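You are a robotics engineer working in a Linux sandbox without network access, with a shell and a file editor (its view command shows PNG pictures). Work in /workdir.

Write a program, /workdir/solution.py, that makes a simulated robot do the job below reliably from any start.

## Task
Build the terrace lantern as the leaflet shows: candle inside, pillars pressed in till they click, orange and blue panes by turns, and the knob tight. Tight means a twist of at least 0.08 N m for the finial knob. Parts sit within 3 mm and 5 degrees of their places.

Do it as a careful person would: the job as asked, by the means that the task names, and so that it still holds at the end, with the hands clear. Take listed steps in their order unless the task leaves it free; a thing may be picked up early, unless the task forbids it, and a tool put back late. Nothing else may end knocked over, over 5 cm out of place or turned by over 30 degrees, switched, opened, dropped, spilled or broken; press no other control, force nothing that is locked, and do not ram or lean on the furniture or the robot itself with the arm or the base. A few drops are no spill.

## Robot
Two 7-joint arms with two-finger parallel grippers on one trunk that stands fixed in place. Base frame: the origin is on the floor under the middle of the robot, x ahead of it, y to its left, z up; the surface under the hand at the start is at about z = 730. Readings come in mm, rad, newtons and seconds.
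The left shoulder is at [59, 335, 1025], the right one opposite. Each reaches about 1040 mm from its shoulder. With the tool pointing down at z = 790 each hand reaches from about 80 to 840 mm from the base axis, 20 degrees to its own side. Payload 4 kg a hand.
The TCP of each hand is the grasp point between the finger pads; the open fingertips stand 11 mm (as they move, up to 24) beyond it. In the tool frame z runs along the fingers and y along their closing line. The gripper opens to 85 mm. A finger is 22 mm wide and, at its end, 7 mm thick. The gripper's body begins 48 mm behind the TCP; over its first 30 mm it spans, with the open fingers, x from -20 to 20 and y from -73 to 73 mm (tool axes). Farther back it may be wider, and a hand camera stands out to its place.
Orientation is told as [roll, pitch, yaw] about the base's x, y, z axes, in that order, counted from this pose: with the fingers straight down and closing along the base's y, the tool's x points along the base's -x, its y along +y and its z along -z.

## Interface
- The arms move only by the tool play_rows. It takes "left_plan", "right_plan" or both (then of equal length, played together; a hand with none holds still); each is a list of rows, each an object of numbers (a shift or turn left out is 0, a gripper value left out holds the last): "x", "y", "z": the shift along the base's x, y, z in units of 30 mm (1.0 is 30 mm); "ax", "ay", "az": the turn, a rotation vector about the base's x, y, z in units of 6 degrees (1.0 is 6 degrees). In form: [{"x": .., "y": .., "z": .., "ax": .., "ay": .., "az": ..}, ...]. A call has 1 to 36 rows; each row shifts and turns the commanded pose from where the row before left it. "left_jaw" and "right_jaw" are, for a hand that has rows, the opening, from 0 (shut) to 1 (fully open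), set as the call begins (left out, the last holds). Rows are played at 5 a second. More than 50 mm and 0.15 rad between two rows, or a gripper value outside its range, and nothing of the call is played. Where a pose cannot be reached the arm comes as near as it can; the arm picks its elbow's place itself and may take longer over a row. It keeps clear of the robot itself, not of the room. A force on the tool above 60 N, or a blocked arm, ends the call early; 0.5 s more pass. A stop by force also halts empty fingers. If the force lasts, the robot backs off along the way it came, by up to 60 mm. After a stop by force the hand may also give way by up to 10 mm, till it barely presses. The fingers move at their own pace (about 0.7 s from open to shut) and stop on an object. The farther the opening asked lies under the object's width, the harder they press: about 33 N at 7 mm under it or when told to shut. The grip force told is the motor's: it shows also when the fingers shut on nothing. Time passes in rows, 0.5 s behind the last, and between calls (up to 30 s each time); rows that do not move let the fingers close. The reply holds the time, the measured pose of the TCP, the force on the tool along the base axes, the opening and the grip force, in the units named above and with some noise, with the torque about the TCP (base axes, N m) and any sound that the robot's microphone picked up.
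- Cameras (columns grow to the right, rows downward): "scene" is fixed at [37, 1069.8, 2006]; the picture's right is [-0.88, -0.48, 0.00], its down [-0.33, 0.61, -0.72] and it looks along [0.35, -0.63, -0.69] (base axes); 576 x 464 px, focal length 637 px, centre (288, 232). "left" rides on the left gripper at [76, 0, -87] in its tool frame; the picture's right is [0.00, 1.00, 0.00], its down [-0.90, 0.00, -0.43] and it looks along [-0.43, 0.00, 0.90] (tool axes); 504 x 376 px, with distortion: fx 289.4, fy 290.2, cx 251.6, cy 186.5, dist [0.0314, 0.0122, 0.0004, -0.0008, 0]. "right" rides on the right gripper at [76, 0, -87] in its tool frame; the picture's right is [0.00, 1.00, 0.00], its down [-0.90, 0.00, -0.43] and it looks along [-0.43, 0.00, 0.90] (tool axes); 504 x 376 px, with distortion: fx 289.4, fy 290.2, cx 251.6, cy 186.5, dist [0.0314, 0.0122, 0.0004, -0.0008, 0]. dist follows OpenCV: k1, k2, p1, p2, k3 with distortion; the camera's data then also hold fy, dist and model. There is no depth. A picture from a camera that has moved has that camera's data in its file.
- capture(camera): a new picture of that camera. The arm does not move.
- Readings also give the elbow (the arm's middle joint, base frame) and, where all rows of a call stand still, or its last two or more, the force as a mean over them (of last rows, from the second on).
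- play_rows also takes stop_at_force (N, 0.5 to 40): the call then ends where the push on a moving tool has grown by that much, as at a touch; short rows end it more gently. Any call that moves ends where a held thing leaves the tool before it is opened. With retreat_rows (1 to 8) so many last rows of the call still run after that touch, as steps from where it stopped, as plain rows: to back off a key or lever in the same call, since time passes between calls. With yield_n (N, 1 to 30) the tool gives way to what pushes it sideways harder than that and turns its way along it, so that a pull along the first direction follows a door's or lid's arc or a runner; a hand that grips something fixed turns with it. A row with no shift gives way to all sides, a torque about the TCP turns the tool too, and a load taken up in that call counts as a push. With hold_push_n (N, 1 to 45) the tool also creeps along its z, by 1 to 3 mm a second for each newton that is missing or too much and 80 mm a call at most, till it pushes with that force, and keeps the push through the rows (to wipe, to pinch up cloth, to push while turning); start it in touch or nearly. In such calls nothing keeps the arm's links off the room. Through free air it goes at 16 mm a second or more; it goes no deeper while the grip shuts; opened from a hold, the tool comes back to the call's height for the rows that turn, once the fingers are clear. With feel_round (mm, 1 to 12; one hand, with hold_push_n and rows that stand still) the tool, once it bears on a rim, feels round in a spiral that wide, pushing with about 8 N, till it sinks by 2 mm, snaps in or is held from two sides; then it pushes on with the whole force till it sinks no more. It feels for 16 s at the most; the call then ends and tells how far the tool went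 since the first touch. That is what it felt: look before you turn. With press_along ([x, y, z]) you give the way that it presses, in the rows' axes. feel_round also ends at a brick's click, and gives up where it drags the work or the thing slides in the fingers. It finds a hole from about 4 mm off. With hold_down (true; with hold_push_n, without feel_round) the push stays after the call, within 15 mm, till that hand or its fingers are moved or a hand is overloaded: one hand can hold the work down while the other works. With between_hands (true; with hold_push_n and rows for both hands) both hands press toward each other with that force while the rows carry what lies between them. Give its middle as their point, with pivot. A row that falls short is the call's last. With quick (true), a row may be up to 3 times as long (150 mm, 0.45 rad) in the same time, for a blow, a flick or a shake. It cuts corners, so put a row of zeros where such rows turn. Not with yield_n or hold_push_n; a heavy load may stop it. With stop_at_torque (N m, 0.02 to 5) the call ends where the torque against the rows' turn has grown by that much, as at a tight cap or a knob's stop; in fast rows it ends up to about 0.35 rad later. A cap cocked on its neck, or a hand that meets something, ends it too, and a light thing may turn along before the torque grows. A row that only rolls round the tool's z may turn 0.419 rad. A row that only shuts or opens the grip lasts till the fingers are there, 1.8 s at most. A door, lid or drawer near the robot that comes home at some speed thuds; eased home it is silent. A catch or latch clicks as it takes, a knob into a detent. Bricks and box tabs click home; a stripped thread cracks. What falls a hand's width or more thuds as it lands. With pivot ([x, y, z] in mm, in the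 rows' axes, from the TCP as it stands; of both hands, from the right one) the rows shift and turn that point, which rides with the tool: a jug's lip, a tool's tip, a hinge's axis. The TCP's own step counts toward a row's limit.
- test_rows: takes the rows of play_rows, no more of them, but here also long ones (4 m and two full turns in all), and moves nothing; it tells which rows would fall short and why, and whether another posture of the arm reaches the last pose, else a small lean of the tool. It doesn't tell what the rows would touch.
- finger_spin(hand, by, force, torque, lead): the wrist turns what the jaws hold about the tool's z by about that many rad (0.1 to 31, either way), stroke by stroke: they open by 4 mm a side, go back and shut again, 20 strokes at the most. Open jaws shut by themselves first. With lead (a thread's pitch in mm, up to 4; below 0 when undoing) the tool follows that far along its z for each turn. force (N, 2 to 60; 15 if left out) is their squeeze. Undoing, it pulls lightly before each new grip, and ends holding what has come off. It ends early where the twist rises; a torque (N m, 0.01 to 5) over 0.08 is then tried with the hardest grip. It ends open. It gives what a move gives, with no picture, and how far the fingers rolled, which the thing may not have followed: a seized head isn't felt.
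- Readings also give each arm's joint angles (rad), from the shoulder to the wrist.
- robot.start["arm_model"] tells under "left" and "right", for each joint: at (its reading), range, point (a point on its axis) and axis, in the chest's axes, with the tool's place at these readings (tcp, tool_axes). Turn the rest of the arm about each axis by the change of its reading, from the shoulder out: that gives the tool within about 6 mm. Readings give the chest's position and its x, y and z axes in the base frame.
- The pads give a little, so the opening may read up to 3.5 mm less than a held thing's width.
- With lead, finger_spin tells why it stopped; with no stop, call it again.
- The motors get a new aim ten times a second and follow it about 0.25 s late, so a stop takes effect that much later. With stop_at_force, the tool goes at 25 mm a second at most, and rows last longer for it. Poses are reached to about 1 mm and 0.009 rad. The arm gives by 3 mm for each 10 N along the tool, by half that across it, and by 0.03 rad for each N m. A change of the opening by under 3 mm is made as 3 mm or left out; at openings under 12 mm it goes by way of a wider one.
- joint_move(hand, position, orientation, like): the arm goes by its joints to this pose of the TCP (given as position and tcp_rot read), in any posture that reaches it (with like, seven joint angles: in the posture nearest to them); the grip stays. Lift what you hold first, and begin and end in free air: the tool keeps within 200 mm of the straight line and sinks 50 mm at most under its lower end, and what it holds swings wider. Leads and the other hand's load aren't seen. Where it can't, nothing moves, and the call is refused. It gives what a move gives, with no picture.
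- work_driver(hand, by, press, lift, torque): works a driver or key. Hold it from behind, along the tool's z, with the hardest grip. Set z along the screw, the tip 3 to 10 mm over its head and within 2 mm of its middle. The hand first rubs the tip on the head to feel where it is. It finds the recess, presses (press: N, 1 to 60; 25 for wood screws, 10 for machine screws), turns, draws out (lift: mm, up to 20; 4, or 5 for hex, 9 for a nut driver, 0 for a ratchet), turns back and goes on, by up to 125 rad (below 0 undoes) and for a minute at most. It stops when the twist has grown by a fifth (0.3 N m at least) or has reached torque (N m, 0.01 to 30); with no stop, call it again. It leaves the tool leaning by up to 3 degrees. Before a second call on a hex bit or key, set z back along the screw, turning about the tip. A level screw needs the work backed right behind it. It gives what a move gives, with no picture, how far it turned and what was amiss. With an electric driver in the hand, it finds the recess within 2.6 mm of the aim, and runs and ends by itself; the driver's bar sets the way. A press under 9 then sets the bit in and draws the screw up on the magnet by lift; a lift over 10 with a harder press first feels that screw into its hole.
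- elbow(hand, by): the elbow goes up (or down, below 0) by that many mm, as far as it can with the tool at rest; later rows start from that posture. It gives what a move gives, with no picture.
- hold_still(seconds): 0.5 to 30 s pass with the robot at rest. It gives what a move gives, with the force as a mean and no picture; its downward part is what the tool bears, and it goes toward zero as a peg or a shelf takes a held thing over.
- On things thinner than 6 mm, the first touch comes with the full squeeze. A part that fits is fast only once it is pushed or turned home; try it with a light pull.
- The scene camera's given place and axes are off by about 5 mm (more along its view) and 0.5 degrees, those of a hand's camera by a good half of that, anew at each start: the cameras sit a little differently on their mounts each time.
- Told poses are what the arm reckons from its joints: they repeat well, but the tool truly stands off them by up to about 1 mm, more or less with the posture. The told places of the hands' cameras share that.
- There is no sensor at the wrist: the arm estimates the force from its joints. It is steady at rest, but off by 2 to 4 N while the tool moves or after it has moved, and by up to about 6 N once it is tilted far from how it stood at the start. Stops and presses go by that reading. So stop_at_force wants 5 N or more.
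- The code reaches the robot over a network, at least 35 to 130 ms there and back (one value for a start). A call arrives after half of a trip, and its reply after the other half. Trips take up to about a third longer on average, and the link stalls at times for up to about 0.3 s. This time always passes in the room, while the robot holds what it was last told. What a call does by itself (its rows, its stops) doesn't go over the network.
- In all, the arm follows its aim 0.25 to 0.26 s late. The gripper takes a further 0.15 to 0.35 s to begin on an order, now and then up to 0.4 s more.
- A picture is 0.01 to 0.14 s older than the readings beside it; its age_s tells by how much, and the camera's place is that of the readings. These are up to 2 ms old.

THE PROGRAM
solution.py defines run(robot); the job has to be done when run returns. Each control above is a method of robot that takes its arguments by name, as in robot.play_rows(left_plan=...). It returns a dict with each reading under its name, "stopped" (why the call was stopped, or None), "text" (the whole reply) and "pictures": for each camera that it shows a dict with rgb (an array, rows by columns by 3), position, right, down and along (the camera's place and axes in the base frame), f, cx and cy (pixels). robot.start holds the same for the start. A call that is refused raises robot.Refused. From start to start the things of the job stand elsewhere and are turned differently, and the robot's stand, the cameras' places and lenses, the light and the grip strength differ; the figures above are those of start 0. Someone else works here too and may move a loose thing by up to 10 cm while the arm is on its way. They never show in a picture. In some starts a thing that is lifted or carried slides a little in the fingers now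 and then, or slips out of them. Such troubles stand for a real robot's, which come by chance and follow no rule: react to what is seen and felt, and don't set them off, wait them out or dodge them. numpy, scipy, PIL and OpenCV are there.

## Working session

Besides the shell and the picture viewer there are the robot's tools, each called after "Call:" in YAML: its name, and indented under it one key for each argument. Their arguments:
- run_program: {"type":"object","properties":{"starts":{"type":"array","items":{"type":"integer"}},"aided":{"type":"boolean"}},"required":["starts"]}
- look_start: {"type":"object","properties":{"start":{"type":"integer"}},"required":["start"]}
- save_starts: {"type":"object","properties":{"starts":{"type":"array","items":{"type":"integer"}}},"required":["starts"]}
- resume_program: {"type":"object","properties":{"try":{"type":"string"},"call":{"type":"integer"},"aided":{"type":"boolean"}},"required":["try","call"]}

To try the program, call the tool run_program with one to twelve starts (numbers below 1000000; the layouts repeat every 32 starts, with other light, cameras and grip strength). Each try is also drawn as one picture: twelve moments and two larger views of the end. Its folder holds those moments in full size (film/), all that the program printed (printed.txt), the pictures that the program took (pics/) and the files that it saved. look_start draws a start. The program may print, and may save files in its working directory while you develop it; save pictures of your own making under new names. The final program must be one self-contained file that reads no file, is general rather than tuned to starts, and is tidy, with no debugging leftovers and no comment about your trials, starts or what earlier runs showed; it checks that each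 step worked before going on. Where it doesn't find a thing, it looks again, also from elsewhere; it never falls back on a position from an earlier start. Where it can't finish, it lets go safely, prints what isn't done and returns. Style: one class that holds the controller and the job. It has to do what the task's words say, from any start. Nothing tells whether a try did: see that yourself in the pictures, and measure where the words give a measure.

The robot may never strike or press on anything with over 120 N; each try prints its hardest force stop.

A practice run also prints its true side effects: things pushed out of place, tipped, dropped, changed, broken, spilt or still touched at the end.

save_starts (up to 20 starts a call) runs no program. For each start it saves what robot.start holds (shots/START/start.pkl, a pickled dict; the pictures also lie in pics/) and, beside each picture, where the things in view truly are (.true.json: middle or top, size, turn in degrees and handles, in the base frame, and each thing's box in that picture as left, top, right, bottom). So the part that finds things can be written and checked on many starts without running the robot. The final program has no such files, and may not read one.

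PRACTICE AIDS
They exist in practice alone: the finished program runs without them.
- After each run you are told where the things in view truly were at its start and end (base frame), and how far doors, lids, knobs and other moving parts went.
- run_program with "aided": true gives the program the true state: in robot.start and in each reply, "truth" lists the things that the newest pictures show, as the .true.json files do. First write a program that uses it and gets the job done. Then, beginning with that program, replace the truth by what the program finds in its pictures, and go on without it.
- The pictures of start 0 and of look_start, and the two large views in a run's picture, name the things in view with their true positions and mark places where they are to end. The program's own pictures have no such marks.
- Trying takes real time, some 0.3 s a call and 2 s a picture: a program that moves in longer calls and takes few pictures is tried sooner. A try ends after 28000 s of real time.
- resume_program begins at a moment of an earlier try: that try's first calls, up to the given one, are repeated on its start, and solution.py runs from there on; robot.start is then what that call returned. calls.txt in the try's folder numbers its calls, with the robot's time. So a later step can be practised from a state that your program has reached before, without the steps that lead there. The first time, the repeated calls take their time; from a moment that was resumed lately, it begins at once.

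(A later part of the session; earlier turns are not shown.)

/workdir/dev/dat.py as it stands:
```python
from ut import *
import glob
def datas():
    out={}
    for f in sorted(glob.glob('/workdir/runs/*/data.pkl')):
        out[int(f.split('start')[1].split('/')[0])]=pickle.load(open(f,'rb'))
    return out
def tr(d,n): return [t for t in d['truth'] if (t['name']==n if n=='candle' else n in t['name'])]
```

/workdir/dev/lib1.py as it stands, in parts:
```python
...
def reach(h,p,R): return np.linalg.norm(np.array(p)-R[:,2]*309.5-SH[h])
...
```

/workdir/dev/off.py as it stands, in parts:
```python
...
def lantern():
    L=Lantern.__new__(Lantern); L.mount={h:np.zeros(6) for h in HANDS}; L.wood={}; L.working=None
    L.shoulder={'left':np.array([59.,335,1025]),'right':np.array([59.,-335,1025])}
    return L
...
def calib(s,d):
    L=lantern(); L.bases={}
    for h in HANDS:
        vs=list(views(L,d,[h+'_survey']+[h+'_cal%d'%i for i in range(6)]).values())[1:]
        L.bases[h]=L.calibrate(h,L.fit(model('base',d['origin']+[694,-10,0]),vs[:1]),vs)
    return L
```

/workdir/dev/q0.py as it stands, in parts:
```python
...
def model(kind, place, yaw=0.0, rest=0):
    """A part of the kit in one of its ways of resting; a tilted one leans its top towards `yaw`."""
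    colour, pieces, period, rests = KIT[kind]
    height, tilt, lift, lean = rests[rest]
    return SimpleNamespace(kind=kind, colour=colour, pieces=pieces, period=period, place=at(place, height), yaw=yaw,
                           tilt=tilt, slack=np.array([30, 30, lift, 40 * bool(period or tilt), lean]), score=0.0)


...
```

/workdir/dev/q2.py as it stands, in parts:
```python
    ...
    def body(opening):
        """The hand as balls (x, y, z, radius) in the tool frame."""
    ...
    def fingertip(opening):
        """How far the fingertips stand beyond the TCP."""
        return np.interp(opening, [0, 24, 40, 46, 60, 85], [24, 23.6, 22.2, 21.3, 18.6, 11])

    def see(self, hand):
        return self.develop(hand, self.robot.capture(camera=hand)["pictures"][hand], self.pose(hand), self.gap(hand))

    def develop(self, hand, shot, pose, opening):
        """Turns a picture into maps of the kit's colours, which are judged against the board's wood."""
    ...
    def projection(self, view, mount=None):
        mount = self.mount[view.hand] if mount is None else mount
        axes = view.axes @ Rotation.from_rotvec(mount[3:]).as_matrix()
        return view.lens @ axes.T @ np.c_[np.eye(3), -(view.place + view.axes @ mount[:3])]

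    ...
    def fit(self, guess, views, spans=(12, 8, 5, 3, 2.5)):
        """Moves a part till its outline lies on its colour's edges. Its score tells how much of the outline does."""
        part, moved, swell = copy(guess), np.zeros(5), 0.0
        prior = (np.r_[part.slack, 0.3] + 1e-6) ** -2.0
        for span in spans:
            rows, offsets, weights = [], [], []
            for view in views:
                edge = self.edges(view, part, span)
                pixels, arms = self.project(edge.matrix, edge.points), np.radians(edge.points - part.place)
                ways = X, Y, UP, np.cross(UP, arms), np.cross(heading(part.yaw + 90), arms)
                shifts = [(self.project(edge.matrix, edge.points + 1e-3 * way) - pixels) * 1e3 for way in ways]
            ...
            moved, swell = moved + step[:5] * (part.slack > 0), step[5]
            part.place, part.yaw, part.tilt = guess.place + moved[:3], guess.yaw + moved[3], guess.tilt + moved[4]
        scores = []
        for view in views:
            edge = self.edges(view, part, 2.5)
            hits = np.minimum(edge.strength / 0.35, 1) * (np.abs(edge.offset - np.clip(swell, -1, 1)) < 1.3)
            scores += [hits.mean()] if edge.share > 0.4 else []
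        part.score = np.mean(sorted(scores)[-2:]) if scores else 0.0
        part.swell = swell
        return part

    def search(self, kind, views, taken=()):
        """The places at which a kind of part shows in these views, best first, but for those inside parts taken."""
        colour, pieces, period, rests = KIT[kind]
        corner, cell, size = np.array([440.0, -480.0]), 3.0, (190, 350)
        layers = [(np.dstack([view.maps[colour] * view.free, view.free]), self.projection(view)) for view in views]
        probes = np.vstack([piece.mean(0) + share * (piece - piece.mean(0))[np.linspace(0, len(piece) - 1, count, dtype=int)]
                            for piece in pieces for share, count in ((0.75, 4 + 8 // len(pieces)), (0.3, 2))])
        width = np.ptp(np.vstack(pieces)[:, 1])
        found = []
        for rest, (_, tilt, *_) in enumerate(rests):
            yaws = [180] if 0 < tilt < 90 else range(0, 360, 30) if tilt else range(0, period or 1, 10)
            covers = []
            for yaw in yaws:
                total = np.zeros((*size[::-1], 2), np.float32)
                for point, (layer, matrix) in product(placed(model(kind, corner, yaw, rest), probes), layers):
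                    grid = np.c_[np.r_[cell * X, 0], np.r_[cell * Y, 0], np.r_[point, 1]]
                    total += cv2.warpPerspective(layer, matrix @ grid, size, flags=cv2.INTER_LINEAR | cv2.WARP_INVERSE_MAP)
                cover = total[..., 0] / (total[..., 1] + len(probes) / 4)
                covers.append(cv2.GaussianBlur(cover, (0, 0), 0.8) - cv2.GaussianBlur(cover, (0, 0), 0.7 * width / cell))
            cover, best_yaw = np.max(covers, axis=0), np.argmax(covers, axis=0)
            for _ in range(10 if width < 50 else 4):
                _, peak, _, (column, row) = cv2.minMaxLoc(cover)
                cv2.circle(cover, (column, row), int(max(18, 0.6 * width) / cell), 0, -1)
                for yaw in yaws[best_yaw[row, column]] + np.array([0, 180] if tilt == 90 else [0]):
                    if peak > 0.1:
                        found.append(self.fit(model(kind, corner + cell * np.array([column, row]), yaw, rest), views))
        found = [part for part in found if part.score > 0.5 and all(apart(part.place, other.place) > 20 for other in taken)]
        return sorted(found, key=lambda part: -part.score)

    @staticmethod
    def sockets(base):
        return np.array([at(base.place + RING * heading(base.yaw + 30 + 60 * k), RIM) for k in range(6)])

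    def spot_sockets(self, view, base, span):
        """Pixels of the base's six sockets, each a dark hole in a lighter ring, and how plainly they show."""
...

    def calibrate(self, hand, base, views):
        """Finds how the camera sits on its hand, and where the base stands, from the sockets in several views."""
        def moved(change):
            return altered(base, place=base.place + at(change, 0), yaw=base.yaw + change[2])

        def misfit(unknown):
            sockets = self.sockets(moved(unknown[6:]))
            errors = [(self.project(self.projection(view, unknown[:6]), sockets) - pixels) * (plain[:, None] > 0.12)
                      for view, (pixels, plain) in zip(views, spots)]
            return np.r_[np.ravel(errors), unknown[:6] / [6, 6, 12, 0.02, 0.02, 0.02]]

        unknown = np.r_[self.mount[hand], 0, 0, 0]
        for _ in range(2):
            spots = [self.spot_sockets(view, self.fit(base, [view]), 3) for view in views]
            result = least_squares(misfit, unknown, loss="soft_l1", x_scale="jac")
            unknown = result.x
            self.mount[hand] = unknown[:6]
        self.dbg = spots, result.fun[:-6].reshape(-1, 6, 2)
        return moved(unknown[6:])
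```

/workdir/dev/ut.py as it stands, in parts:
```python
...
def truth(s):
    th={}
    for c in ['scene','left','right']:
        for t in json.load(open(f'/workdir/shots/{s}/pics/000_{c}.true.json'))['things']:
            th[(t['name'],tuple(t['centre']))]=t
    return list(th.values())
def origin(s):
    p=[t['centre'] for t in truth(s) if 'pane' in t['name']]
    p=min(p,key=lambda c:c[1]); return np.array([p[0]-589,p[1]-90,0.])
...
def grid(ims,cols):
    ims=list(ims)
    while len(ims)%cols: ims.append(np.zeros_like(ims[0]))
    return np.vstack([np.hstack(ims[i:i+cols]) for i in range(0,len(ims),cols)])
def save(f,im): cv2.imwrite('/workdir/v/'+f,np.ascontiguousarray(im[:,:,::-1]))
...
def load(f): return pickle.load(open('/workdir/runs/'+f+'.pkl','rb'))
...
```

View /workdir/v/a.png

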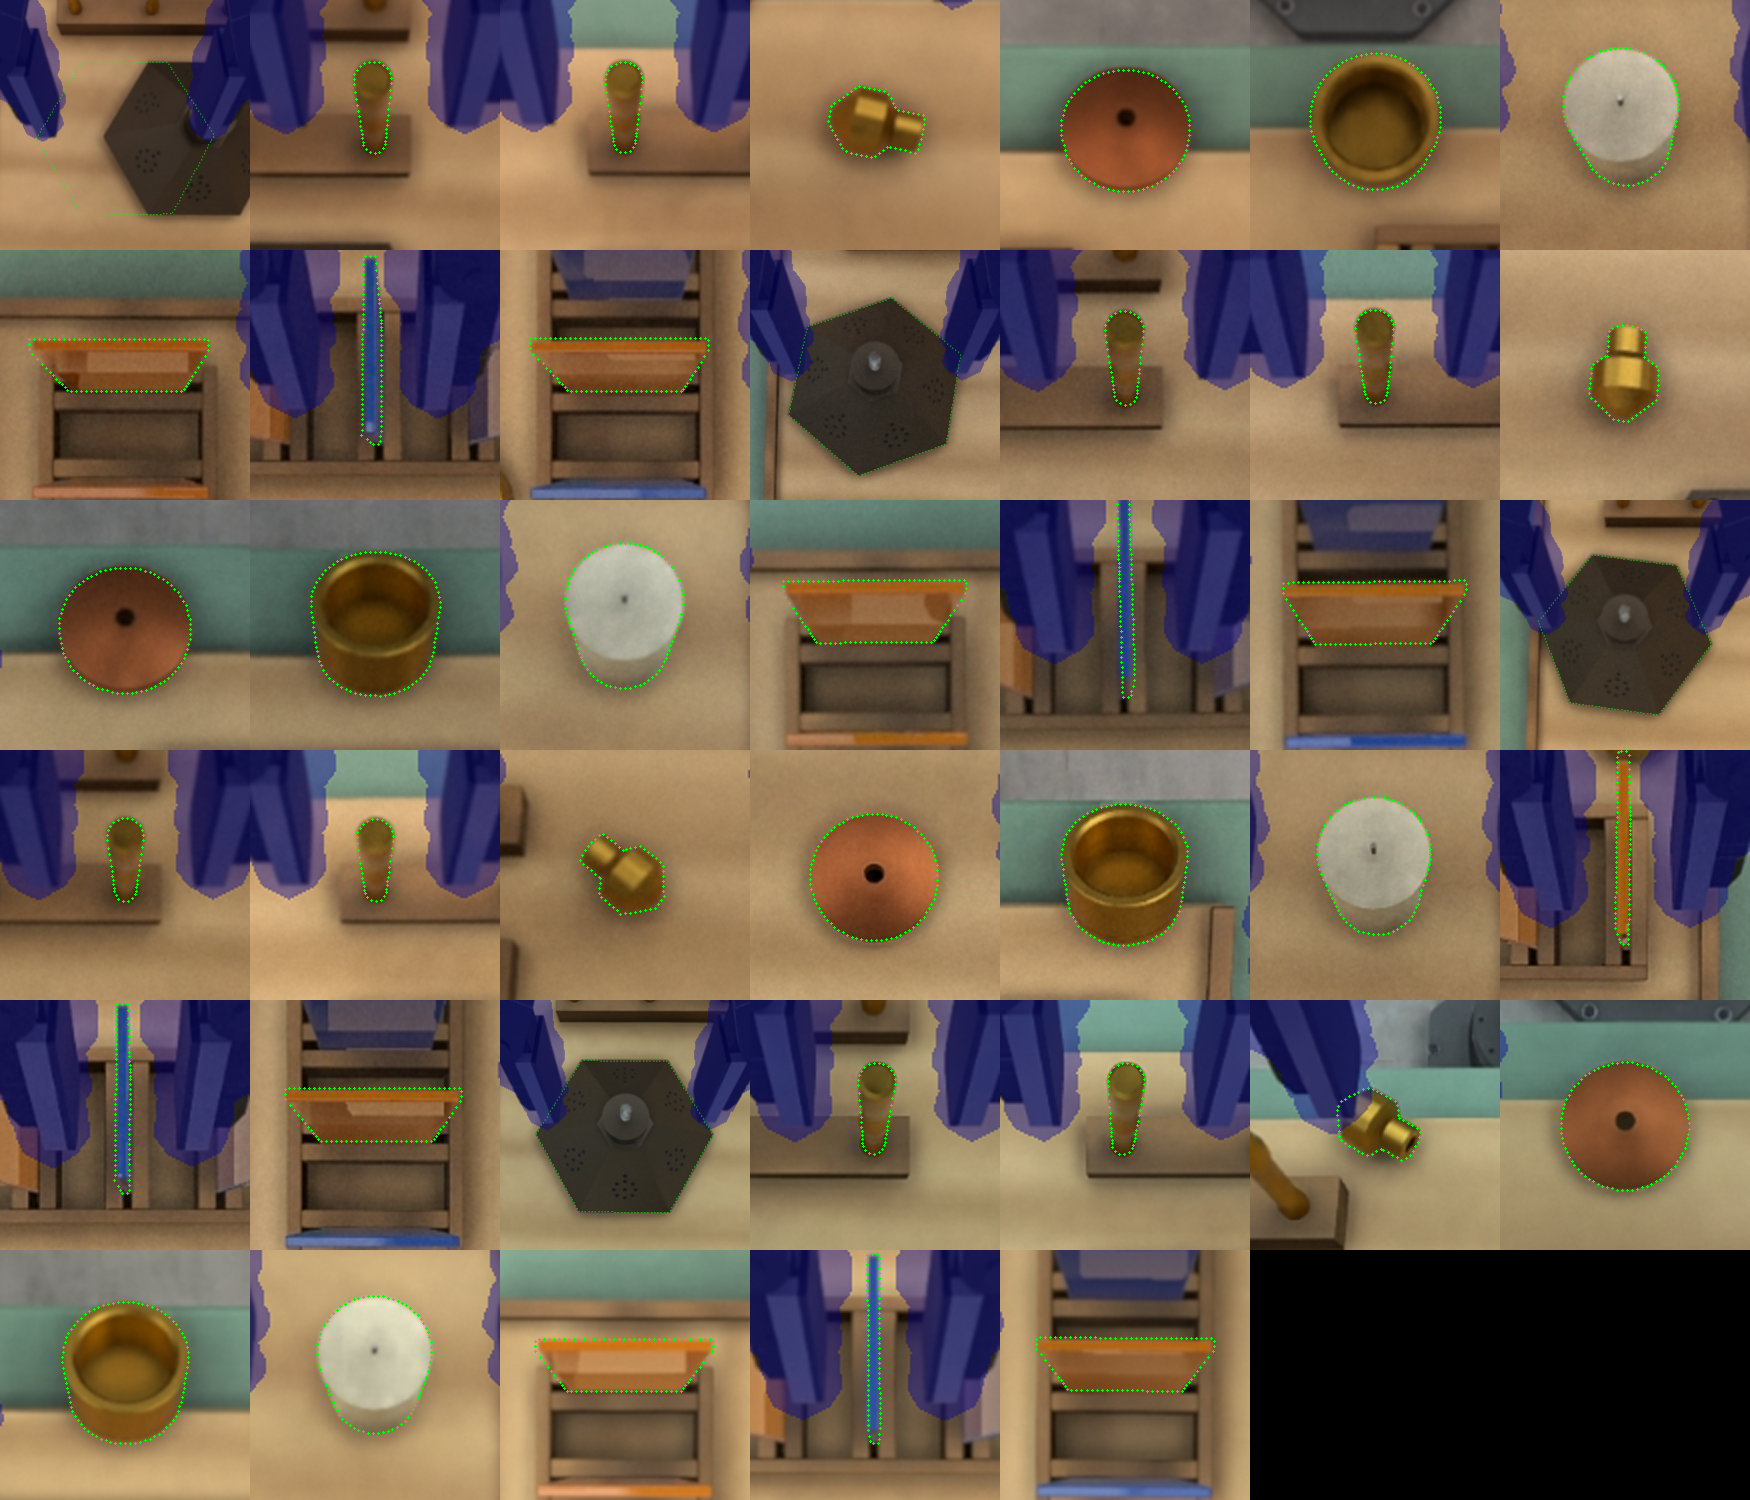

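```bash
cd /workdir/runs; grep -h -i "feel" */printed.txt | cut -c1-420 | head -12; echo; grep -h "turn \|grip" 014_start1/printed.txt | cut -c1-150 | sed -n '4,36p'; ls 010_start1 | tr '\n' ' '; cd ../dev
python - <<'E'
from ut import *
import glob
ims=[]
for f in ('010_start1/under0','010_start1/r3','014_start1/c7','014_start1/c10','014_start1/k5','014_start1/t27'):
    try: p=load(f)
    except Exception as e: print(e); continue
    ims.append(np.clip(255*(p['rgb']/255.)**0.7,0,255).astype(np.uint8))
save('a.png',grid(ims,3))
E
```

```text
feel t=149.2 [744.6, 18.6, 846.2] F [-3.1, -3.6, 0.8] T [0.24, -0.07, 0.07] gap 9.6 25.0 ['the right tool went since the first touch: [-0.5, 0.0, -1.0]', 'heard: snap', 'stopped in row 2 (right hand): it sank and bears again, or is held from two sides; the commanded pose is now the measured one']
feel t=189.3 [744.2, -37.6, 847.4] F [2.5, -3.5, 7.7] T [-0.12, 0.17, 0.1] gap 9.6 24.9 ['the right tool went since the first touch: [-0.3, 0.4, -1.4]']
feel t=219.6 [694.3, 49.7, 845.4] F [-0.6, -2.7, 0.8] T [0.16, 0.13, 0.12] gap 9.6 24.7 ['the right tool went since the first touch: [0.8, 2.9, -13.3]', 'heard: snap', 'stopped in row 2 (right hand): it sank and bears again, or is held from two sides; the commanded pose is now the measured one']
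feel t=248.6 [695.2, -67.1, 846.8] F [-0.9, -0.6, 0.5] T [0.06, 0.12, 0.0] gap 9.6 24.8 ['the right tool went since the first touch: [-1.1, -0.5, -1.0]', 'heard: snap', 'stopped in row 2 (right hand): it sank and bears again, or is held from two sides; the commanded pose is now the measured one']
feel t=292.2 [644.0, 19.0, 846.7] F [1.6, -0.3, 6.2] T [0.07, 0.0, 0.09] gap 9.6 25.2 ['the right tool went since the first touch: [-0.6, -0.2, -1.4]']
feel 0.9 t=263.1 [669.3, 23.0, 849.9] F [-2.3, -1.0, 1.1] T [-0.07, -0.12, -0.19] gap 2.8 20.2 ['the left tool went since the first touch: [2.1, -6.6, -18.4]', 'stopped in row 2 (left hand): it sank and bears again, or is held from two sides; the commanded pose is now the measured one']
feel 15.6 t=301.4 [745.6, -10.2, 879.6] F [-6.0, -3.3, 8.8] T [0.2, 0.21, -0.01] gap 45.6 24.8 ['the left tool went since the first touch: [2.0, 0.8, 0.2]']
feel 25.5 t=354.8 [718.9, 20.0, 874.5] F [-3.0, -1.2, 8.9] T [0.04, 0.23, -0.12] gap 3.2 19.4 ['the left tool went since the first touch: [-0.3, -12.8, -3.4]']
feel t=170.0 [742.3, -38.7, 863.5] F [9.9, -3.1, 7.6] T [-0.06, 0.04, -0.02] gap 9.6 24.7 ['the right tool went since the first touch: [-1.9, 0.9, -0.6]']
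feel t=214.7 [693.2, -67.7, 846.7] F [0.0, -2.4, 3.4] T [0.16, 0.29, 0.0] gap 9.6 24.8 ['the right tool went since the first touch: [-0.6, 3.3, -13.3]', 'heard: snap', 'stopped in row 2 (right hand): it sank and bears again, or is held from two sides; the commanded pose is now the measured one']
feel t=32.8 [470.5, -205.6, 883.3] F [0.4, -0.3, 0.2] T [0.0, 0.15, 0.05] gap 30.0 0.0 

0 grip t=108.4 [732.6, -228.7, 853.1] F [-0.4, -2.3, 0.8] T [0.18, -0.02, 0.08] gap 23.6 24.6 
  turn -50 t=113.2 [730.7, -222.6, 852.4] F [-1.0, -3.2, 1.4] T [0.28, 0.05, -0.09] gap 23.6 25.0 
1 grip t=119.4 [732.9, -228.8, 853.6] F [-0.8, -1.8, 1.4] T [0.32, 0.15, 0.08] gap 23.6 24.6 
  turn -50 t=123.9 [731.8, -222.5, 852.9] F [0.9, -1.3, 3.7] T [0.17, 0.26, -0.1] gap 23.6 24.6 
2 grip t=130.3 [733.1, -228.8, 853.0] F [0.2, -1.6, 1.0] T [0.1, 0.03, 0.04] gap 23.6 24.9 
  turn -50 t=134.7 [731.4, -222.8, 852.4] F [-1.6, -3.3, 2.3] T [0.38, 0.05, 0.04] gap 23.6 25.2 
3 grip t=141.3 [732.6, -229.0, 852.6] F [1.1, -1.3, 1.2] T [0.1, 0.32, 0.12] gap 23.6 24.5 
  turn -50 t=145.7 [731.6, -222.2, 852.8] F [0.9, -1.6, -0.6] T [0.15, 0.25, -0.07] gap 23.6 24.8 
4 grip t=153.1 [732.5, -229.1, 852.0] F [1.7, -2.2, 0.1] T [0.21, 0.42, 0.04] gap 23.6 25.0 
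  turn -50 t=157.4 [732.0, -222.4, 852.0] F [2.1, -4.9, 0.5] T [0.76, 0.51, -0.01] gap 23.6 25.0 
5 grip t=164.7 [732.5, -228.7, 852.5] F [0.0, -0.3, 0.3] T [0.07, 0.01, 0.04] gap 23.6 24.8 
  turn -50 t=168.3 [731.4, -221.9, 851.9] F [1.4, -1.6, 0.8] T [0.07, 0.34, -0.18] gap 23.6 24.9 
6 grip t=174.9 [732.8, -229.3, 851.6] F [0.9, -2.3, 1.1] T [0.21, 0.24, 0.07] gap 23.6 24.5 
  turn -50 t=179.4 [731.5, -222.8, 851.0] F [-0.5, -0.5, -1.3] T [0.02, 0.15, 0.01] gap 23.6 25.0 
7 grip t=186.6 [732.5, -229.0, 852.2] F [0.6, 0.5, 2.4] T [-0.12, 0.26, -0.02] gap 23.6 24.6 
  turn -50 t=191.4 [731.4, -221.7, 851.4] F [0.8, -1.9, 1.0] T [0.36, 0.16, 0.08] gap 23.6 24.9 
8 grip t=198.1 [733.0, -228.4, 850.9] F [0.4, -1.3, -1.2] T [0.29, 0.15, 0.1] gap 23.6 24.5 
  turn -50 t=202.4 [731.7, -222.9, 850.5] F [1.0, -1.4, -1.0] T [0.23, 0.3, -0.08] gap 23.6 25.3 
9 grip t=209.9 [733.0, -228.9, 851.2] F [-0.4, -0.7, 1.4] T [0.07, 0.16, -0.04] gap 23.6 25.3 
  turn -50 t=213.5 [731.4, -221.6, 850.4] F [0.6, -2.0, 2.6] T [0.33, 0.29, -0.02] gap 23.6 25.1 
10 grip t=220.0 [732.8, -228.7, 851.3] F [2.0, -2.7, 0.7] T [0.3, 0.49, 0.23] gap 23.6 24.7 
  turn -50 t=223.6 [731.5, -221.6, 850.4] F [0.7, -0.4, -0.6] T [0.04, 0.37, -0.12] gap 23.6 24.7 
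11 grip t=230.6 [732.7, -229.3, 851.1] F [3.3, -0.5, 1.4] T [0.03, 0.6, 0.08] gap 23.6 25.4 
  turn -50 t=234.2 [730.3, -221.4, 850.2] F [0.8, -1.8, 1.3] T [0.25, 0.22, -0.08] gap 23.6 24.7 
12 grip t=240.8 [732.6, -229.2, 850.6] F [1.7, 0.6, 1.2] T [-0.04, 0.38, 0.03] gap 23.6 24.9 
  turn -50 t=245.2 [731.5, -220.8, 849.9] F [0.7, -2.1, 0.3] T [0.28, 0.26, -0.04] gap 23.6 24.8 
13 grip t=251.9 [732.8, -229.2, 849.5] F [0.4, -1.2, -1.5] T [0.21, 0.21, 0.04] gap 23.6 25.6 
  turn -50 t=256.2 [731.8, -222.6, 849.4] F [1.7, -4.2, -0.1] T [0.62, 0.32, 0.0] gap 23.6 24.4 
14 grip t=263.7 [732.9, -228.6, 850.2] F [1.3, -1.2, -0.4] T [0.12, 0.2, 0.13] gap 23.6 25.5 
  turn -50 t=267.3 [731.7, -221.3, 849.8] F [2.0, -1.2, -1.0] T [-0.01, 0.52, -0.05] gap 23.6 24.8 
15 grip t=273.9 [732.2, -228.7, 850.0] F [1.7, 0.2, -0.4] T [0.02, 0.36, 0.13] gap 23.6 24.6 
  turn -50 t=277.5 [731.0, -221.9, 849.4] F [1.3, -1.7, 1.9] T [0.24, 0.18, -0.15] gap 23.6 25.0 
16 grip t=284.1 [732.3, -229.0, 849.9] F [-0.3, -1.6, -1.1] T [0.15, 0.17, 0.06] gap 23.6 24.9 
calls.txt film film.png panes.pkl pics pils.pkl printed.txt r0.pkl r1.pkl r2.pkl r3.pkl r4.pkl r5.pkl sc2.pkl solution.py under0.pkl under1.pkl 
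```

View /workdir/v/a.png

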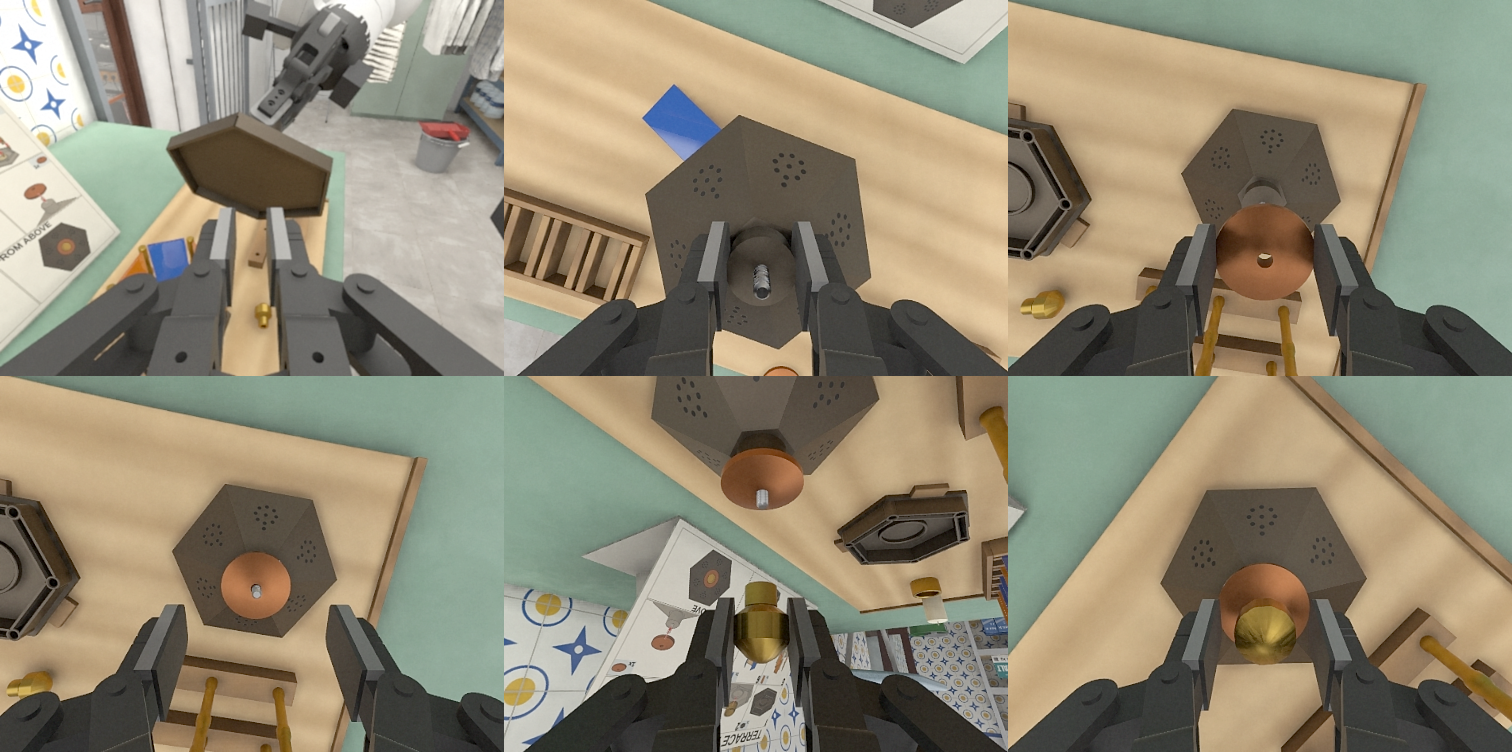

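```bash
cd /workdir/dev; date; cat > q0.py <<'E'
"""Builds the terrace lantern in the leaflet's order: cup, candle, pillars, panes, roof, cowl, knob.

Lengths are in mm, angles in degrees, places in the robot's base frame.
"""
from collections import namedtuple
from itertools import product
from types import SimpleNamespace

import cv2
import numpy as np
from scipy.ndimage import map_coordinates
from scipy.optimize import least_squares
from scipy.spatial import ConvexHull, cKDTree
from scipy.spatial.transform import Rotation

HANDS = ("left", "right")
X, Y, UP = np.eye(3)
STILL = np.zeros(6)
BOARD = 745.0                           # height of the work board's top
RING, APOTHEM, RIM = 58.0, 50.2, 765.0  # the base: radius of its sockets and of its slots, height of their rim
UPPER_ARM, FOREARM, WRIST, REACH = 421.0, 314.0, 309.5, 722.0
CAMERA, GAZE = np.array([76.0, 0.0, -87.0]), np.array([-0.43, 0.0, 0.903])  # the hand camera in the tool frame


def turn(axis, degrees):
    return Rotation.from_rotvec(np.radians(degrees) * axis).as_matrix()


def heading(degrees):
    return np.array([np.cos(np.radians(degrees)), np.sin(np.radians(degrees)), 0.0])


def bearing(vector):
    return np.degrees(np.arctan2(vector[1], vector[0]))


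def wrap(degrees, period=360):
    return (degrees + period / 2) % period - period / 2


def at(point, z):
    return np.array([point[0], point[1], z], float)


def apart(one, other):
    return np.hypot(one[0] - other[0], one[1] - other[1])


def frame(yaw, tilt):
    """Axes whose z is tilted towards `yaw` and whose y is level."""
    ahead, (cos, sin, _) = heading(yaw), heading(tilt)
    return np.array([cos * ahead - sin * UP, heading(yaw + 90), sin * ahead + cos * UP]).T


def tool(yaw, lean):
    """Tool axes with the camera towards `yaw` and the fingers leaning that way."""
    return frame(yaw, -lean) * [1, -1, -1]


def rings(*levels, sides=24):
    """Corners of a convex body made of (radius, height) rings round the z axis."""
    return np.array([radius * heading(360 * (k + 0.5) / sides) + z * UP for radius, z in levels for k in range(sides)])


def slab(x, y, z):
    return np.array(list(product((-x, x), (-y, y), (-z, z))), float)


PILLAR, PANE = rings((4.4, -34), (4.8, 51.5), sides=12), slab(1.5, 23, 42) + 10 * UP

# The racks: the kinds of part that they hold, the seats of these, and their wooden frames.
RACKS = {
    "pillar rack": (["pillar"], [x * X + y * Y for x in (-30, 30) for y in (-60, 0, 60)],
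                    [slab(12, 85, 10) + x * X - 44.5 * UP for x in (-30, 30)]),
    "pane rack": (["orange pane", "blue pane"], [x * X for x in range(-95, 96, 38)], [slab(118, 33, 12) - 40 * UP]),
}

# The kit: colour, convex pieces about the middle, period of the turn about z (0 if round), and the ways
# in which a part may rest, as (height of the middle, tilt): on the board, or propped on the board's edge.
KIT = {
    "base": ("dark", [rings((69, -10), (69, -6), (63, 10), sides=6)], 60, [(755, 0)]),
    "pillar rack": ("brass", [PILLAR + seat for seat in RACKS["pillar rack"][1]], 180, [(799.5, 0)]),
    "pane rack": ("glass", [PANE + seat for seat in RACKS["pane rack"][1]], 180, [(797, 0)]),
    "cup": ("brass", [rings((20, -11), (20, 11))], 0, [(756, 0), (751, 38)]),
    "candle": ("wax", [rings((15, -25), (15, 25))], 0, [(770, 0)]),
    "pillar": ("brass", [PILLAR], 0, [(799.5, 0)]),
    "orange pane": ("orange", [PANE], 180, [(797, 0)]),
    "blue pane": ("blue", [PANE], 180, [(797, 0)]),
    "roof": ("dark", [rings((69.3, -41), (69.3, -32.5), (16, 2), sides=6), rings((14, 2), (14, 22.5)),
                      rings((3, 22.5), (3, 41), sides=8)], 60, [(786, 0)]),
    "cowl": ("copper", [rings((22, -4.5), (22, -1), (6.5, 4.5))], 0, [(749.5, 0), (746, 35)]),
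    "knob": ("brass", [rings((7, -6.2), (12, -2.2), (12, 8.2), (3, 16.2)), rings((6.8, -16.2), (6.8, -6.2))], 0,
             [(757, 90)]),
}

# A grip: the part's width, the opening before it, the gripped point's height over the part's middle and its
# distance from the pad's two lowest edges, the best lean, the hand's yaws about the part (None if free), how
# far the fingertips may feel on for the board, and how far above its seat the part is let go.
Grip = namedtuple("Grip", "width opening height inset lean yaws feel drop", defaults=(None, 0, 0))
PANE_GRIPS = [Grip(3, 22, 39, 10, 28, (90, 270)), Grip(46, 60, 50.5, 5.5, 25, (0, 180), drop=12)]
GRIPS = {
    "cup": [Grip(39, 58, 4.5, 7, 20)],
    "candle": [Grip(30, 50, 13, 8, 20)],
    "pillar": [Grip(9.6, 30, 30, 10, 20)],
    "orange pane": PANE_GRIPS,
    "blue pane": PANE_GRIPS,
    "roof": [Grip(28, 48, 15, 7.5, 20)],
    "cowl": [Grip(43.5, 52, 2.6, 6, 12, feel=4)],
    "knob": [Grip(23.6, 42, 3, 8, 50)],
}

# A seat: height of the seated part's middle, and how much higher the part stands when it rests on the seat's rim.
SEATS = {"cup": (760, 3.5), "candle": (778, 18), "pillar": (804, 12), "orange pane": (801, 16), "blue pane": (801, 16),
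         "roof": (888, 8.5), "cowl": (915, 16.5), "knob": (943.3, 3)}


def model(kind, place, yaw=0.0, rest=0):
    """A part of the kit in one of its ways of resting; a tilted one leans its top towards `yaw`."""
    colour, pieces, period, rests = KIT[kind]
    height, tilt = rests[rest]
    slack = np.array([30, 30, 0, 40 * bool(period or tilt), 7 * (0 < tilt < 90)])
    return SimpleNamespace(kind=kind, colour=colour, pieces=pieces, period=period, place=at(place, height), yaw=yaw,
                           tilt=tilt, slack=slack, rim=0.0, score=0.0)


def seated(kind, place, yaw=0.0):
    """A part as it stands in the lantern."""
    height, rim = SEATS[kind]
    part = model(kind, place, yaw)
    return altered(part, place=at(place, height), tilt=0, rim=rim, slack=np.array([30, 30, 0, 40 * bool(part.period), 0]))


def altered(part, **changes):
    return SimpleNamespace(**{**vars(part), **changes})


def placed(part, points):
    return part.place + points @ frame(part.yaw, part.tilt).T


class Trouble(Exception):
    """A step that did not work."""


class Lantern:
    def __init__(self, robot):
        self.robot = robot
        self.state = robot.start
        self.hand = "left"
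        self.aims = {hand: self.pose(hand) for hand in HANDS}
        arms = self.state["arm_model"]
        self.shoulders = {hand: np.add(self.state["chest position"], arms[hand]["point"][1]) for hand in HANDS}
        self.roll_signs = {hand: np.sign(np.dot(arms[hand]["axis"][6], arms[hand]["tool_axes"][2])) for hand in HANDS}
        self.mounts = {hand: np.zeros(6) for hand in HANDS}
        self.bases = {}     # the base, as each hand finds it
        self.wood = {}      # the board's colour, as each camera shows it
        self.loose = []     # parts still to be fitted
        self.fixed = []     # the base, the racks and the parts fitted
        self.clicked = False
E
cat > q1.py <<'E'

    # ------------------------------------------------------------------ moving

    def pose(self, hand=None):
        hand = hand or self.hand
        axes = Rotation.from_euler("xyz", self.state[hand + "_tcp_rot"]).as_matrix() * [-1, 1, -1]
        return np.array(self.state[hand + "_position"], float), axes

    @property
    def aim(self):
        return self.aims[self.hand]

    @property
    def gap(self):
        return self.state[self.hand + "_finger_gap"]

    def play(self, steps, opening=None, touching=False, **options):
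        """Plays steps (shift, rotation vector in rad) and keeps track of the commanded pose. True if all of them ran."""
        if opening is not None:
            options[self.hand + "_jaw"] = float(np.clip(opening / 85, 0, 1))
        for first in range(0, len(steps), 36):
            chunk = np.array(steps[first:first + 36])
            rows = np.c_[chunk[:, :3] / 30, np.degrees(chunk[:, 3:]) / 6].tolist()
            plan = [dict(zip(("x", "y", "z", "ax", "ay", "az"), row)) for row in rows]
            self.state = self.robot.play_rows(**{self.hand + "_plan": plan}, **options)
            self.clicked |= "heard: snap" in self.state["text"]
            place, axes = self.aim
            for step in chunk:
                place, axes = place + step[:3], Rotation.from_rotvec(step[3:]).as_matrix() @ axes
            now, now_axes = self.aims[self.hand] = self.pose()
            if self.state["stopped"] or "out of reach" in self.state["text"] or "feel_round" in options:
                return False
            if not touching:
                share = 0.2 if np.linalg.norm(now - place) < 1.8 else 1.0
                error = Rotation.from_matrix(now_axes @ axes.T).as_rotvec()
                place, axes = place + share * (now - place), Rotation.from_rotvec(share * error).as_matrix() @ axes
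            self.aims[self.hand] = place, axes
        return True

    @staticmethod
    def steps(start, end, stride=40.0):
        shift = end[0] - start[0]
        angle = Rotation.from_matrix(end[1] @ start[1].T).as_rotvec()
        count = int(max(1, np.ceil(np.linalg.norm(shift) / stride), np.ceil(np.linalg.norm(angle) / 0.13)))
        return [np.r_[shift, angle] / count] * count

    def go(self, place, axes=None, stride=40.0, **options):
        return self.play(self.steps(self.aim, (place, self.aim[1] if axes is None else axes), stride), **options)

    def move(self, *poses, stride=40.0, **options):
        """Goes through free air by way of these poses, and makes sure that the hand has come to the last one."""
        legs = zip((self.aim,) + poses, poses)
        self.play([step for start, end in legs for step in self.steps(start, end, stride)] + [STILL], **options)
        for _ in range(3):
            place, axes = self.pose()
            if np.linalg.norm(place - poses[-1][0]) < 2.5 and np.abs(axes - poses[-1][1]).max() < 0.03:
                return
            self.go(*poses[-1], stride=20)
        raise Trouble("the hand does not get to its place")

    def rise(self, height, stride=40.0, **options):
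        place = self.aim[0]
        if place[2] < height - 1:
            self.go(at(place, height), stride=stride, **options)

    def travel(self, place, axes, hang=28.0, **options):
        """Goes to a pose over the top of everything, with a load that hangs so far under the TCP."""
        height = self.ceiling(hang)
        here, facing = self.aim
        start = [(at(here, height), facing)] if here[2] < height else []
        end = [(at(place, height), axes)] if place[2] < height else []
        self.move(*start, *end, (place, axes), **options)

    def lower(self, height, force=5.0, stride=4.0):
        """Feels its way down to a height. True if it touches something first."""
        return not self.go(at(self.aim[0], height), stride=stride, stop_at_force=force)

    def grasp(self, opening):
        self.play([STILL], opening, touching=True)

    def roll(self, degrees):
        count = int(np.ceil(abs(degrees) / 23))
        self.play([np.r_[0, 0, 0, self.aim[1][:, 2] * np.radians(degrees / count)]] * count + [STILL])

    def flip(self):
        """Rolls the hand by half a turn, the way on which the last joint has room."""
        self.roll(-180 * self.roll_signs[self.hand] * (np.sign(self.state[self.hand + "_joint angles"][6]) or 1))

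    def swing(self, centre, degrees, stride, **options):
        """Turns the hand about the upright line through a point."""
        count = int(np.ceil(abs(degrees) / stride))
        path = [centre + turn(UP, angle) @ (self.aim[0] - centre) for angle in np.linspace(0, degrees, count + 1)]
        return self.play([np.r_[step, np.radians(degrees / count) * UP] for step in np.diff(path, axis=0)], **options)

    def park(self):
        self.rise(self.ceiling(40))
        self.go(np.array([430, 400 if self.hand == "left" else -400, 1010]), tool(0, 15), opening=85)

    def use(self, hand):
        if hand != self.hand:
            self.park()
            self.hand = hand

    def face(self, target, spot):
        """Brings the hand to where a target stands at `spot` in the tool frame, as upright as it can reach."""
        yaw = bearing(target - self.shoulders[self.hand])
        for lean in range(25, 62, 3):
            axes = tool(yaw, lean)
            place = target - axes @ spot
            if np.linalg.norm(self.arm(self.hand, place, axes)) < REACH - 7:
                break
        self.travel(place, axes, opening=85)
E
python - <<'E'
s=open('q2.py').read()
s=s.replace('''    def see(self, hand):
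        return self.develop(hand, self.robot.capture(camera=hand)["pictures"][hand], self.pose(hand), self.gap(hand))''','''    def see(self):
        return self.develop(self.hand, self.robot.capture(camera=self.hand)["pictures"][self.hand], self.pose(), self.gap)''')
s=s.replace("self.mount[","self.mounts[")
s=s.replace("part, moved, swell = copy(guess), np.zeros(5), 0.0","part, moved, swell = altered(guess), np.zeros(5), 0.0")
s=s.replace("        part.swell = swell\n","")
s=s.replace("for rest, (_, tilt, *_) in enumerate(rests):","for rest, (_, tilt) in enumerate(rests):")
s=s.replace("        self.dbg = spots, result.fun[:-6].reshape(-1, 6, 2)\n","""        if np.median(np.abs(result.fun)) > 0.8:
            raise Trouble("the base's sockets do not show plainly")
""")
s=s.replace("def calibrate(self, hand, base, views):","def calibrate(self, base, views):").replace("unknown = np.r_[self.mounts[hand], 0, 0, 0]","unknown = np.r_[self.mounts[self.hand], 0, 0, 0]").replace("self.mounts[hand] = unknown[:6]","self.mounts[self.hand] = unknown[:6]")
s=s.replace('''        found = [part for part in found if part.score > 0.5 and all(apart(part.place, other.place) > 20 for other in taken)]
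        return sorted(found, key=lambda part: -part.score)
''','''        return self.ranked(part for part in found if all(apart(part.place, other.place) > 20 for other in taken))

    @staticmethod
    def ranked(parts):
        """The believable ones of some fits, best first."""
        believable = (part for part in parts if part.score > 0.55 and not (part.slack[4] and part.tilt < 15))
        return sorted(believable, key=lambda part: -part.score)

    def unpack(self, rack, views):
        """The parts that stand in a rack."""
        kinds, seats, _ = RACKS[rack.kind]
        return [max((self.fit(model(kind, placed(rack, seat), rack.yaw), views, (3,)) for kind in kinds),
                    key=lambda part: part.score) for seat in seats]
''')
open('q2.py','w').write(s)
E
cat > q3.py <<'E'

    # ------------------------------------------------------------------ planning

    def ceiling(self, hang):
        """The height at which the TCP carries a load over everything."""
        tops = [placed(part, np.vstack(part.pieces))[:, 2].max() for part in self.loose + self.fixed]
        return max(tops, default=860) + 10 + hang

    @staticmethod
    def obstacles(parts):
        """Points on the surfaces of parts; the base is open in its middle."""
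        mixes = np.array([(i, j, 16 - i - j) for i in range(17) for j in range(17 - i)]) / 16
        clouds = []
        for part in parts:
            points = np.vstack([(mixes @ piece[ConvexHull(piece).simplices]).reshape(-1, 3) for piece in part.pieces])
            points = points[np.unique(np.round(points / 3), axis=0, return_index=True)[1]]
            clouds.append(placed(part, points[np.hypot(*points[:, :2].T) > 47] if part.kind == "base" else points))
        return cKDTree(np.vstack(clouds))

    def arm(self, hand, place, axes):
        """From the shoulder to the wrist."""
        return place - WRIST * axes[:, 2] - self.shoulders[hand]

    def strain(self, hand, place, yaw, lean, height, balls, obstacles):
        """How awkward a pose is, with the way up from it to a height; infinite if the hand cannot take it."""
        axes = tool(yaw, lean)
        arm = self.arm(hand, place, axes)
        spans = np.linalg.norm([arm, arm + (height - place[2]) * UP], axis=1)
        twist = abs(wrap(yaw - bearing(arm)))
        if spans.min() < 290 or spans.max() > REACH or twist > (160 if lean < -25 else 125) or (lean < -25 and twist < 100):
            return np.inf
        centres = place + balls[:, :3] @ axes.T
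        floor = np.where(balls[:, 3] > 14, centres[:, 2] - BOARD, np.inf)
        room = np.min(np.minimum(obstacles.query(centres, distance_upper_bound=60)[0], floor) - balls[:, 3])
        if room < 1:
            return np.inf
        droop = np.degrees(np.arccos((FOREARM ** 2 + spans[0] ** 2 - UPPER_ARM ** 2) / (2 * FOREARM * spans[0])))
        forearm = frame(bearing(arm), droop - np.degrees(np.arcsin(arm[2] / spans[0])))[:, 0]
        bend = np.degrees(np.arccos(np.clip(forearm @ axes[:, 2], -1, 1)))
        return (0.3 * max(spans.max() - 695, 0) + 0.5 * max(22 - bend, 0) + 2 * max(8 - room, 0)
                + 0.05 * (abs(twist - 135) if lean < -25 else twist))

    def plan(self, parts, goals, later=()):
        """The easiest way to bring one of the parts to one of the goals with one hand and grip, or None."""
        best = None
        for part in parts:
            others = [other for other in self.loose + self.fixed if other.kind != part.kind or apart(other.place, part.place) > 1]
            obstacles = self.obstacles(others + list(later))
            for hand, grip in product(HANDS, GRIPS[part.kind]):
                balls = self.body(grip.opening)
                held = np.array([grip.inset - 11, 0, self.fingertip(grip.width) - grip.inset])
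                hang = max(28, np.abs(np.vstack(part.pieces)[:, 2]).max() + grip.height + np.linalg.norm(held))
                height, known = self.ceiling(hang), {}

                def strain(thing, yaw, lean):
                    key = id(thing), round(wrap(yaw)), round(lean)
                    if key not in known:
                        place = placed(thing, grip.height * UP) - tool(yaw, lean) @ held + grip.drop * bool(thing.rim) * UP
                        known[key] = self.strain(hand, place, yaw, lean, height, balls, obstacles)
                    return known[key]

                sides = grip.yaws or ((0, 180) if part.tilt else range(0, 360, 15))
                for side, lean in product(sides, (0, 6, 12, 16, 20, 25, 30, 35, 40, 45, 50, 55)):
                    first = strain(part, part.yaw + side, lean) + 4 * (hand != self.hand) + 25 * bool(grip.drop)
                    for goal in goals if first < np.inf else ():
                        last_lean = lean + (part.tilt - goal.tilt) * heading(side)[0]
                        if not (-4 < last_lean < 51 or -46 < last_lean < -34):
                            continue
                        liking = abs((last_lean if 0 < part.tilt < 90 else lean) - (grip.lean if goal.rim else 10))
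                        for spin in range(0, 360, 360 if goal.tilt else goal.period or 15):
                            last_yaw = goal.yaw + side + spin
                            cost = first + 0.5 * liking + 0.03 * abs(wrap(last_yaw - part.yaw - side, 180))
                            if best is None or cost < best.cost:
                                cost += strain(goal, last_yaw, last_lean)
                                if cost < (best.cost if best else np.inf):
                                    best = SimpleNamespace(cost=cost, hand=hand, part=part, goal=goal, grip=grip, held=held,
                                                           hang=hang, side=side, lean=lean, last=(last_yaw, last_lean))
        return best

    def stopover(self, part, goal, later=()):
        """A plan that lays a part on a free place of the board from which it can be brought to its goal, or None."""
        others = [other for other in self.loose + self.fixed if other is not part]
        obstacles = self.obstacles(others)
        middle = self.bases["left"].place
        spots = [at(middle + [x, y, 0], BOARD + 10) for x in range(-125, 61, 15) for y in range(-165, 286, 15)]
        rooms = obstacles.query(spots)[0] - np.ptp(np.vstack(part.pieces)[:, 0]) / 2
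        merit = np.minimum(rooms, 30) - 0.03 * np.array([apart(spot, part.place) + spot[0] for spot in spots])
        tried = []
        for index in np.argsort(-merit):
            if rooms[index] < 12 or len(tried) == 8 or any(apart(spots[index], spot) < 40 for spot in tried):
                continue
            tried.append(spots[index])
            rests = [model(part.kind, spots[index], yaw) for yaw in (range(90, 271, 30) if KIT[part.kind][3][0][1] else [part.yaw])]
            loose, self.loose = self.loose, [other for other in self.loose if other is not part]
            onward = [self.plan([rest], [goal], later) for rest in rests]
            self.loose = loose
            for way in sorted(filter(None, onward), key=lambda way: way.cost):
                plan = self.plan([part], [way.part])
                if plan:
                    return plan
        return None

    def stroke(self, knob):
        """Hand, lean and first and last yaw of the longest stroke with which the knob can be turned."""
        for half, lean, hand in product((60, 45, 30), range(15, 41, 5), sorted(HANDS, key=lambda hand: hand != self.hand)):
            middle = bearing(knob.place - self.shoulders[hand])
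            if np.linalg.norm(self.arm(hand, knob.place + 45 * UP, tool(middle + half, lean))) < REACH - 5 and lean <= 85 - half:
                return hand, lean, middle + half, middle - half
        raise Trouble("the knob is out of reach")
E
cat > q4.py <<'E'

    # ------------------------------------------------------------------ finding

    def overlook(self, point):
        self.face(at(point, BOARD), CAMERA + 420 * GAZE)
        return self.see()

    def find_base(self):
        for point in ((640, 60), (640, 260), (640, -140), (760, 60)):
            view = self.overlook(point)
            for base in self.search("base", [view]):
                if np.median(self.spot_sockets(view, base, 3)[1]) > 0.25:
                    return altered(base, yaw=wrap(base.yaw, 60))
        raise Trouble("the base is not to be seen")

    def measure(self, base):
        """Looks at the base from two heights with the hand rolled both ways, to true the camera up."""
        views = []
        for distance, rolls in ((230, (100, -200)), (135, (200, -100))):
            if views:
                self.move((at(base.place, RIM) - distance * self.aim[1][:, 2], self.aim[1]))
            else:
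                self.face(at(base.place, RIM), distance * UP)
            views.append(self.see())
            for degrees in rolls:
                self.roll(degrees)
                views.append(self.see())
        self.bases[self.hand] = self.calibrate(base, views)

    def lookouts(self, hand):
        """Points of the board at which a hand may look: its own half first."""
        base, side = self.bases[hand].place, 1 if hand == "left" else -1
        return [base + [x, side * y, 0] for x, y in ((-115, 190), (-115, -20), (-20, 110), (-150, 90), (-20, 250))]

    def survey(self):
        """Finds the base, trues both cameras up on it, and finds all the parts."""
        base, views = self.find_base(), []
        for hand in HANDS:
            self.use(hand)
            self.measure(base)
            views += [self.overlook(point) for point in self.lookouts(hand)[:1 + (hand == "right")]]
        self.fixed.append(self.bases["left"])
        for kind, (_, _, wood) in RACKS.items():
            racks = self.search(kind, views)[:3] or self.seek(kind)
            contents = [self.unpack(rack, views) for rack in racks]
            best = np.argmax([min(part.score for part in parts) for parts in contents])
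            self.fixed.append(altered(racks[best], pieces=wood))
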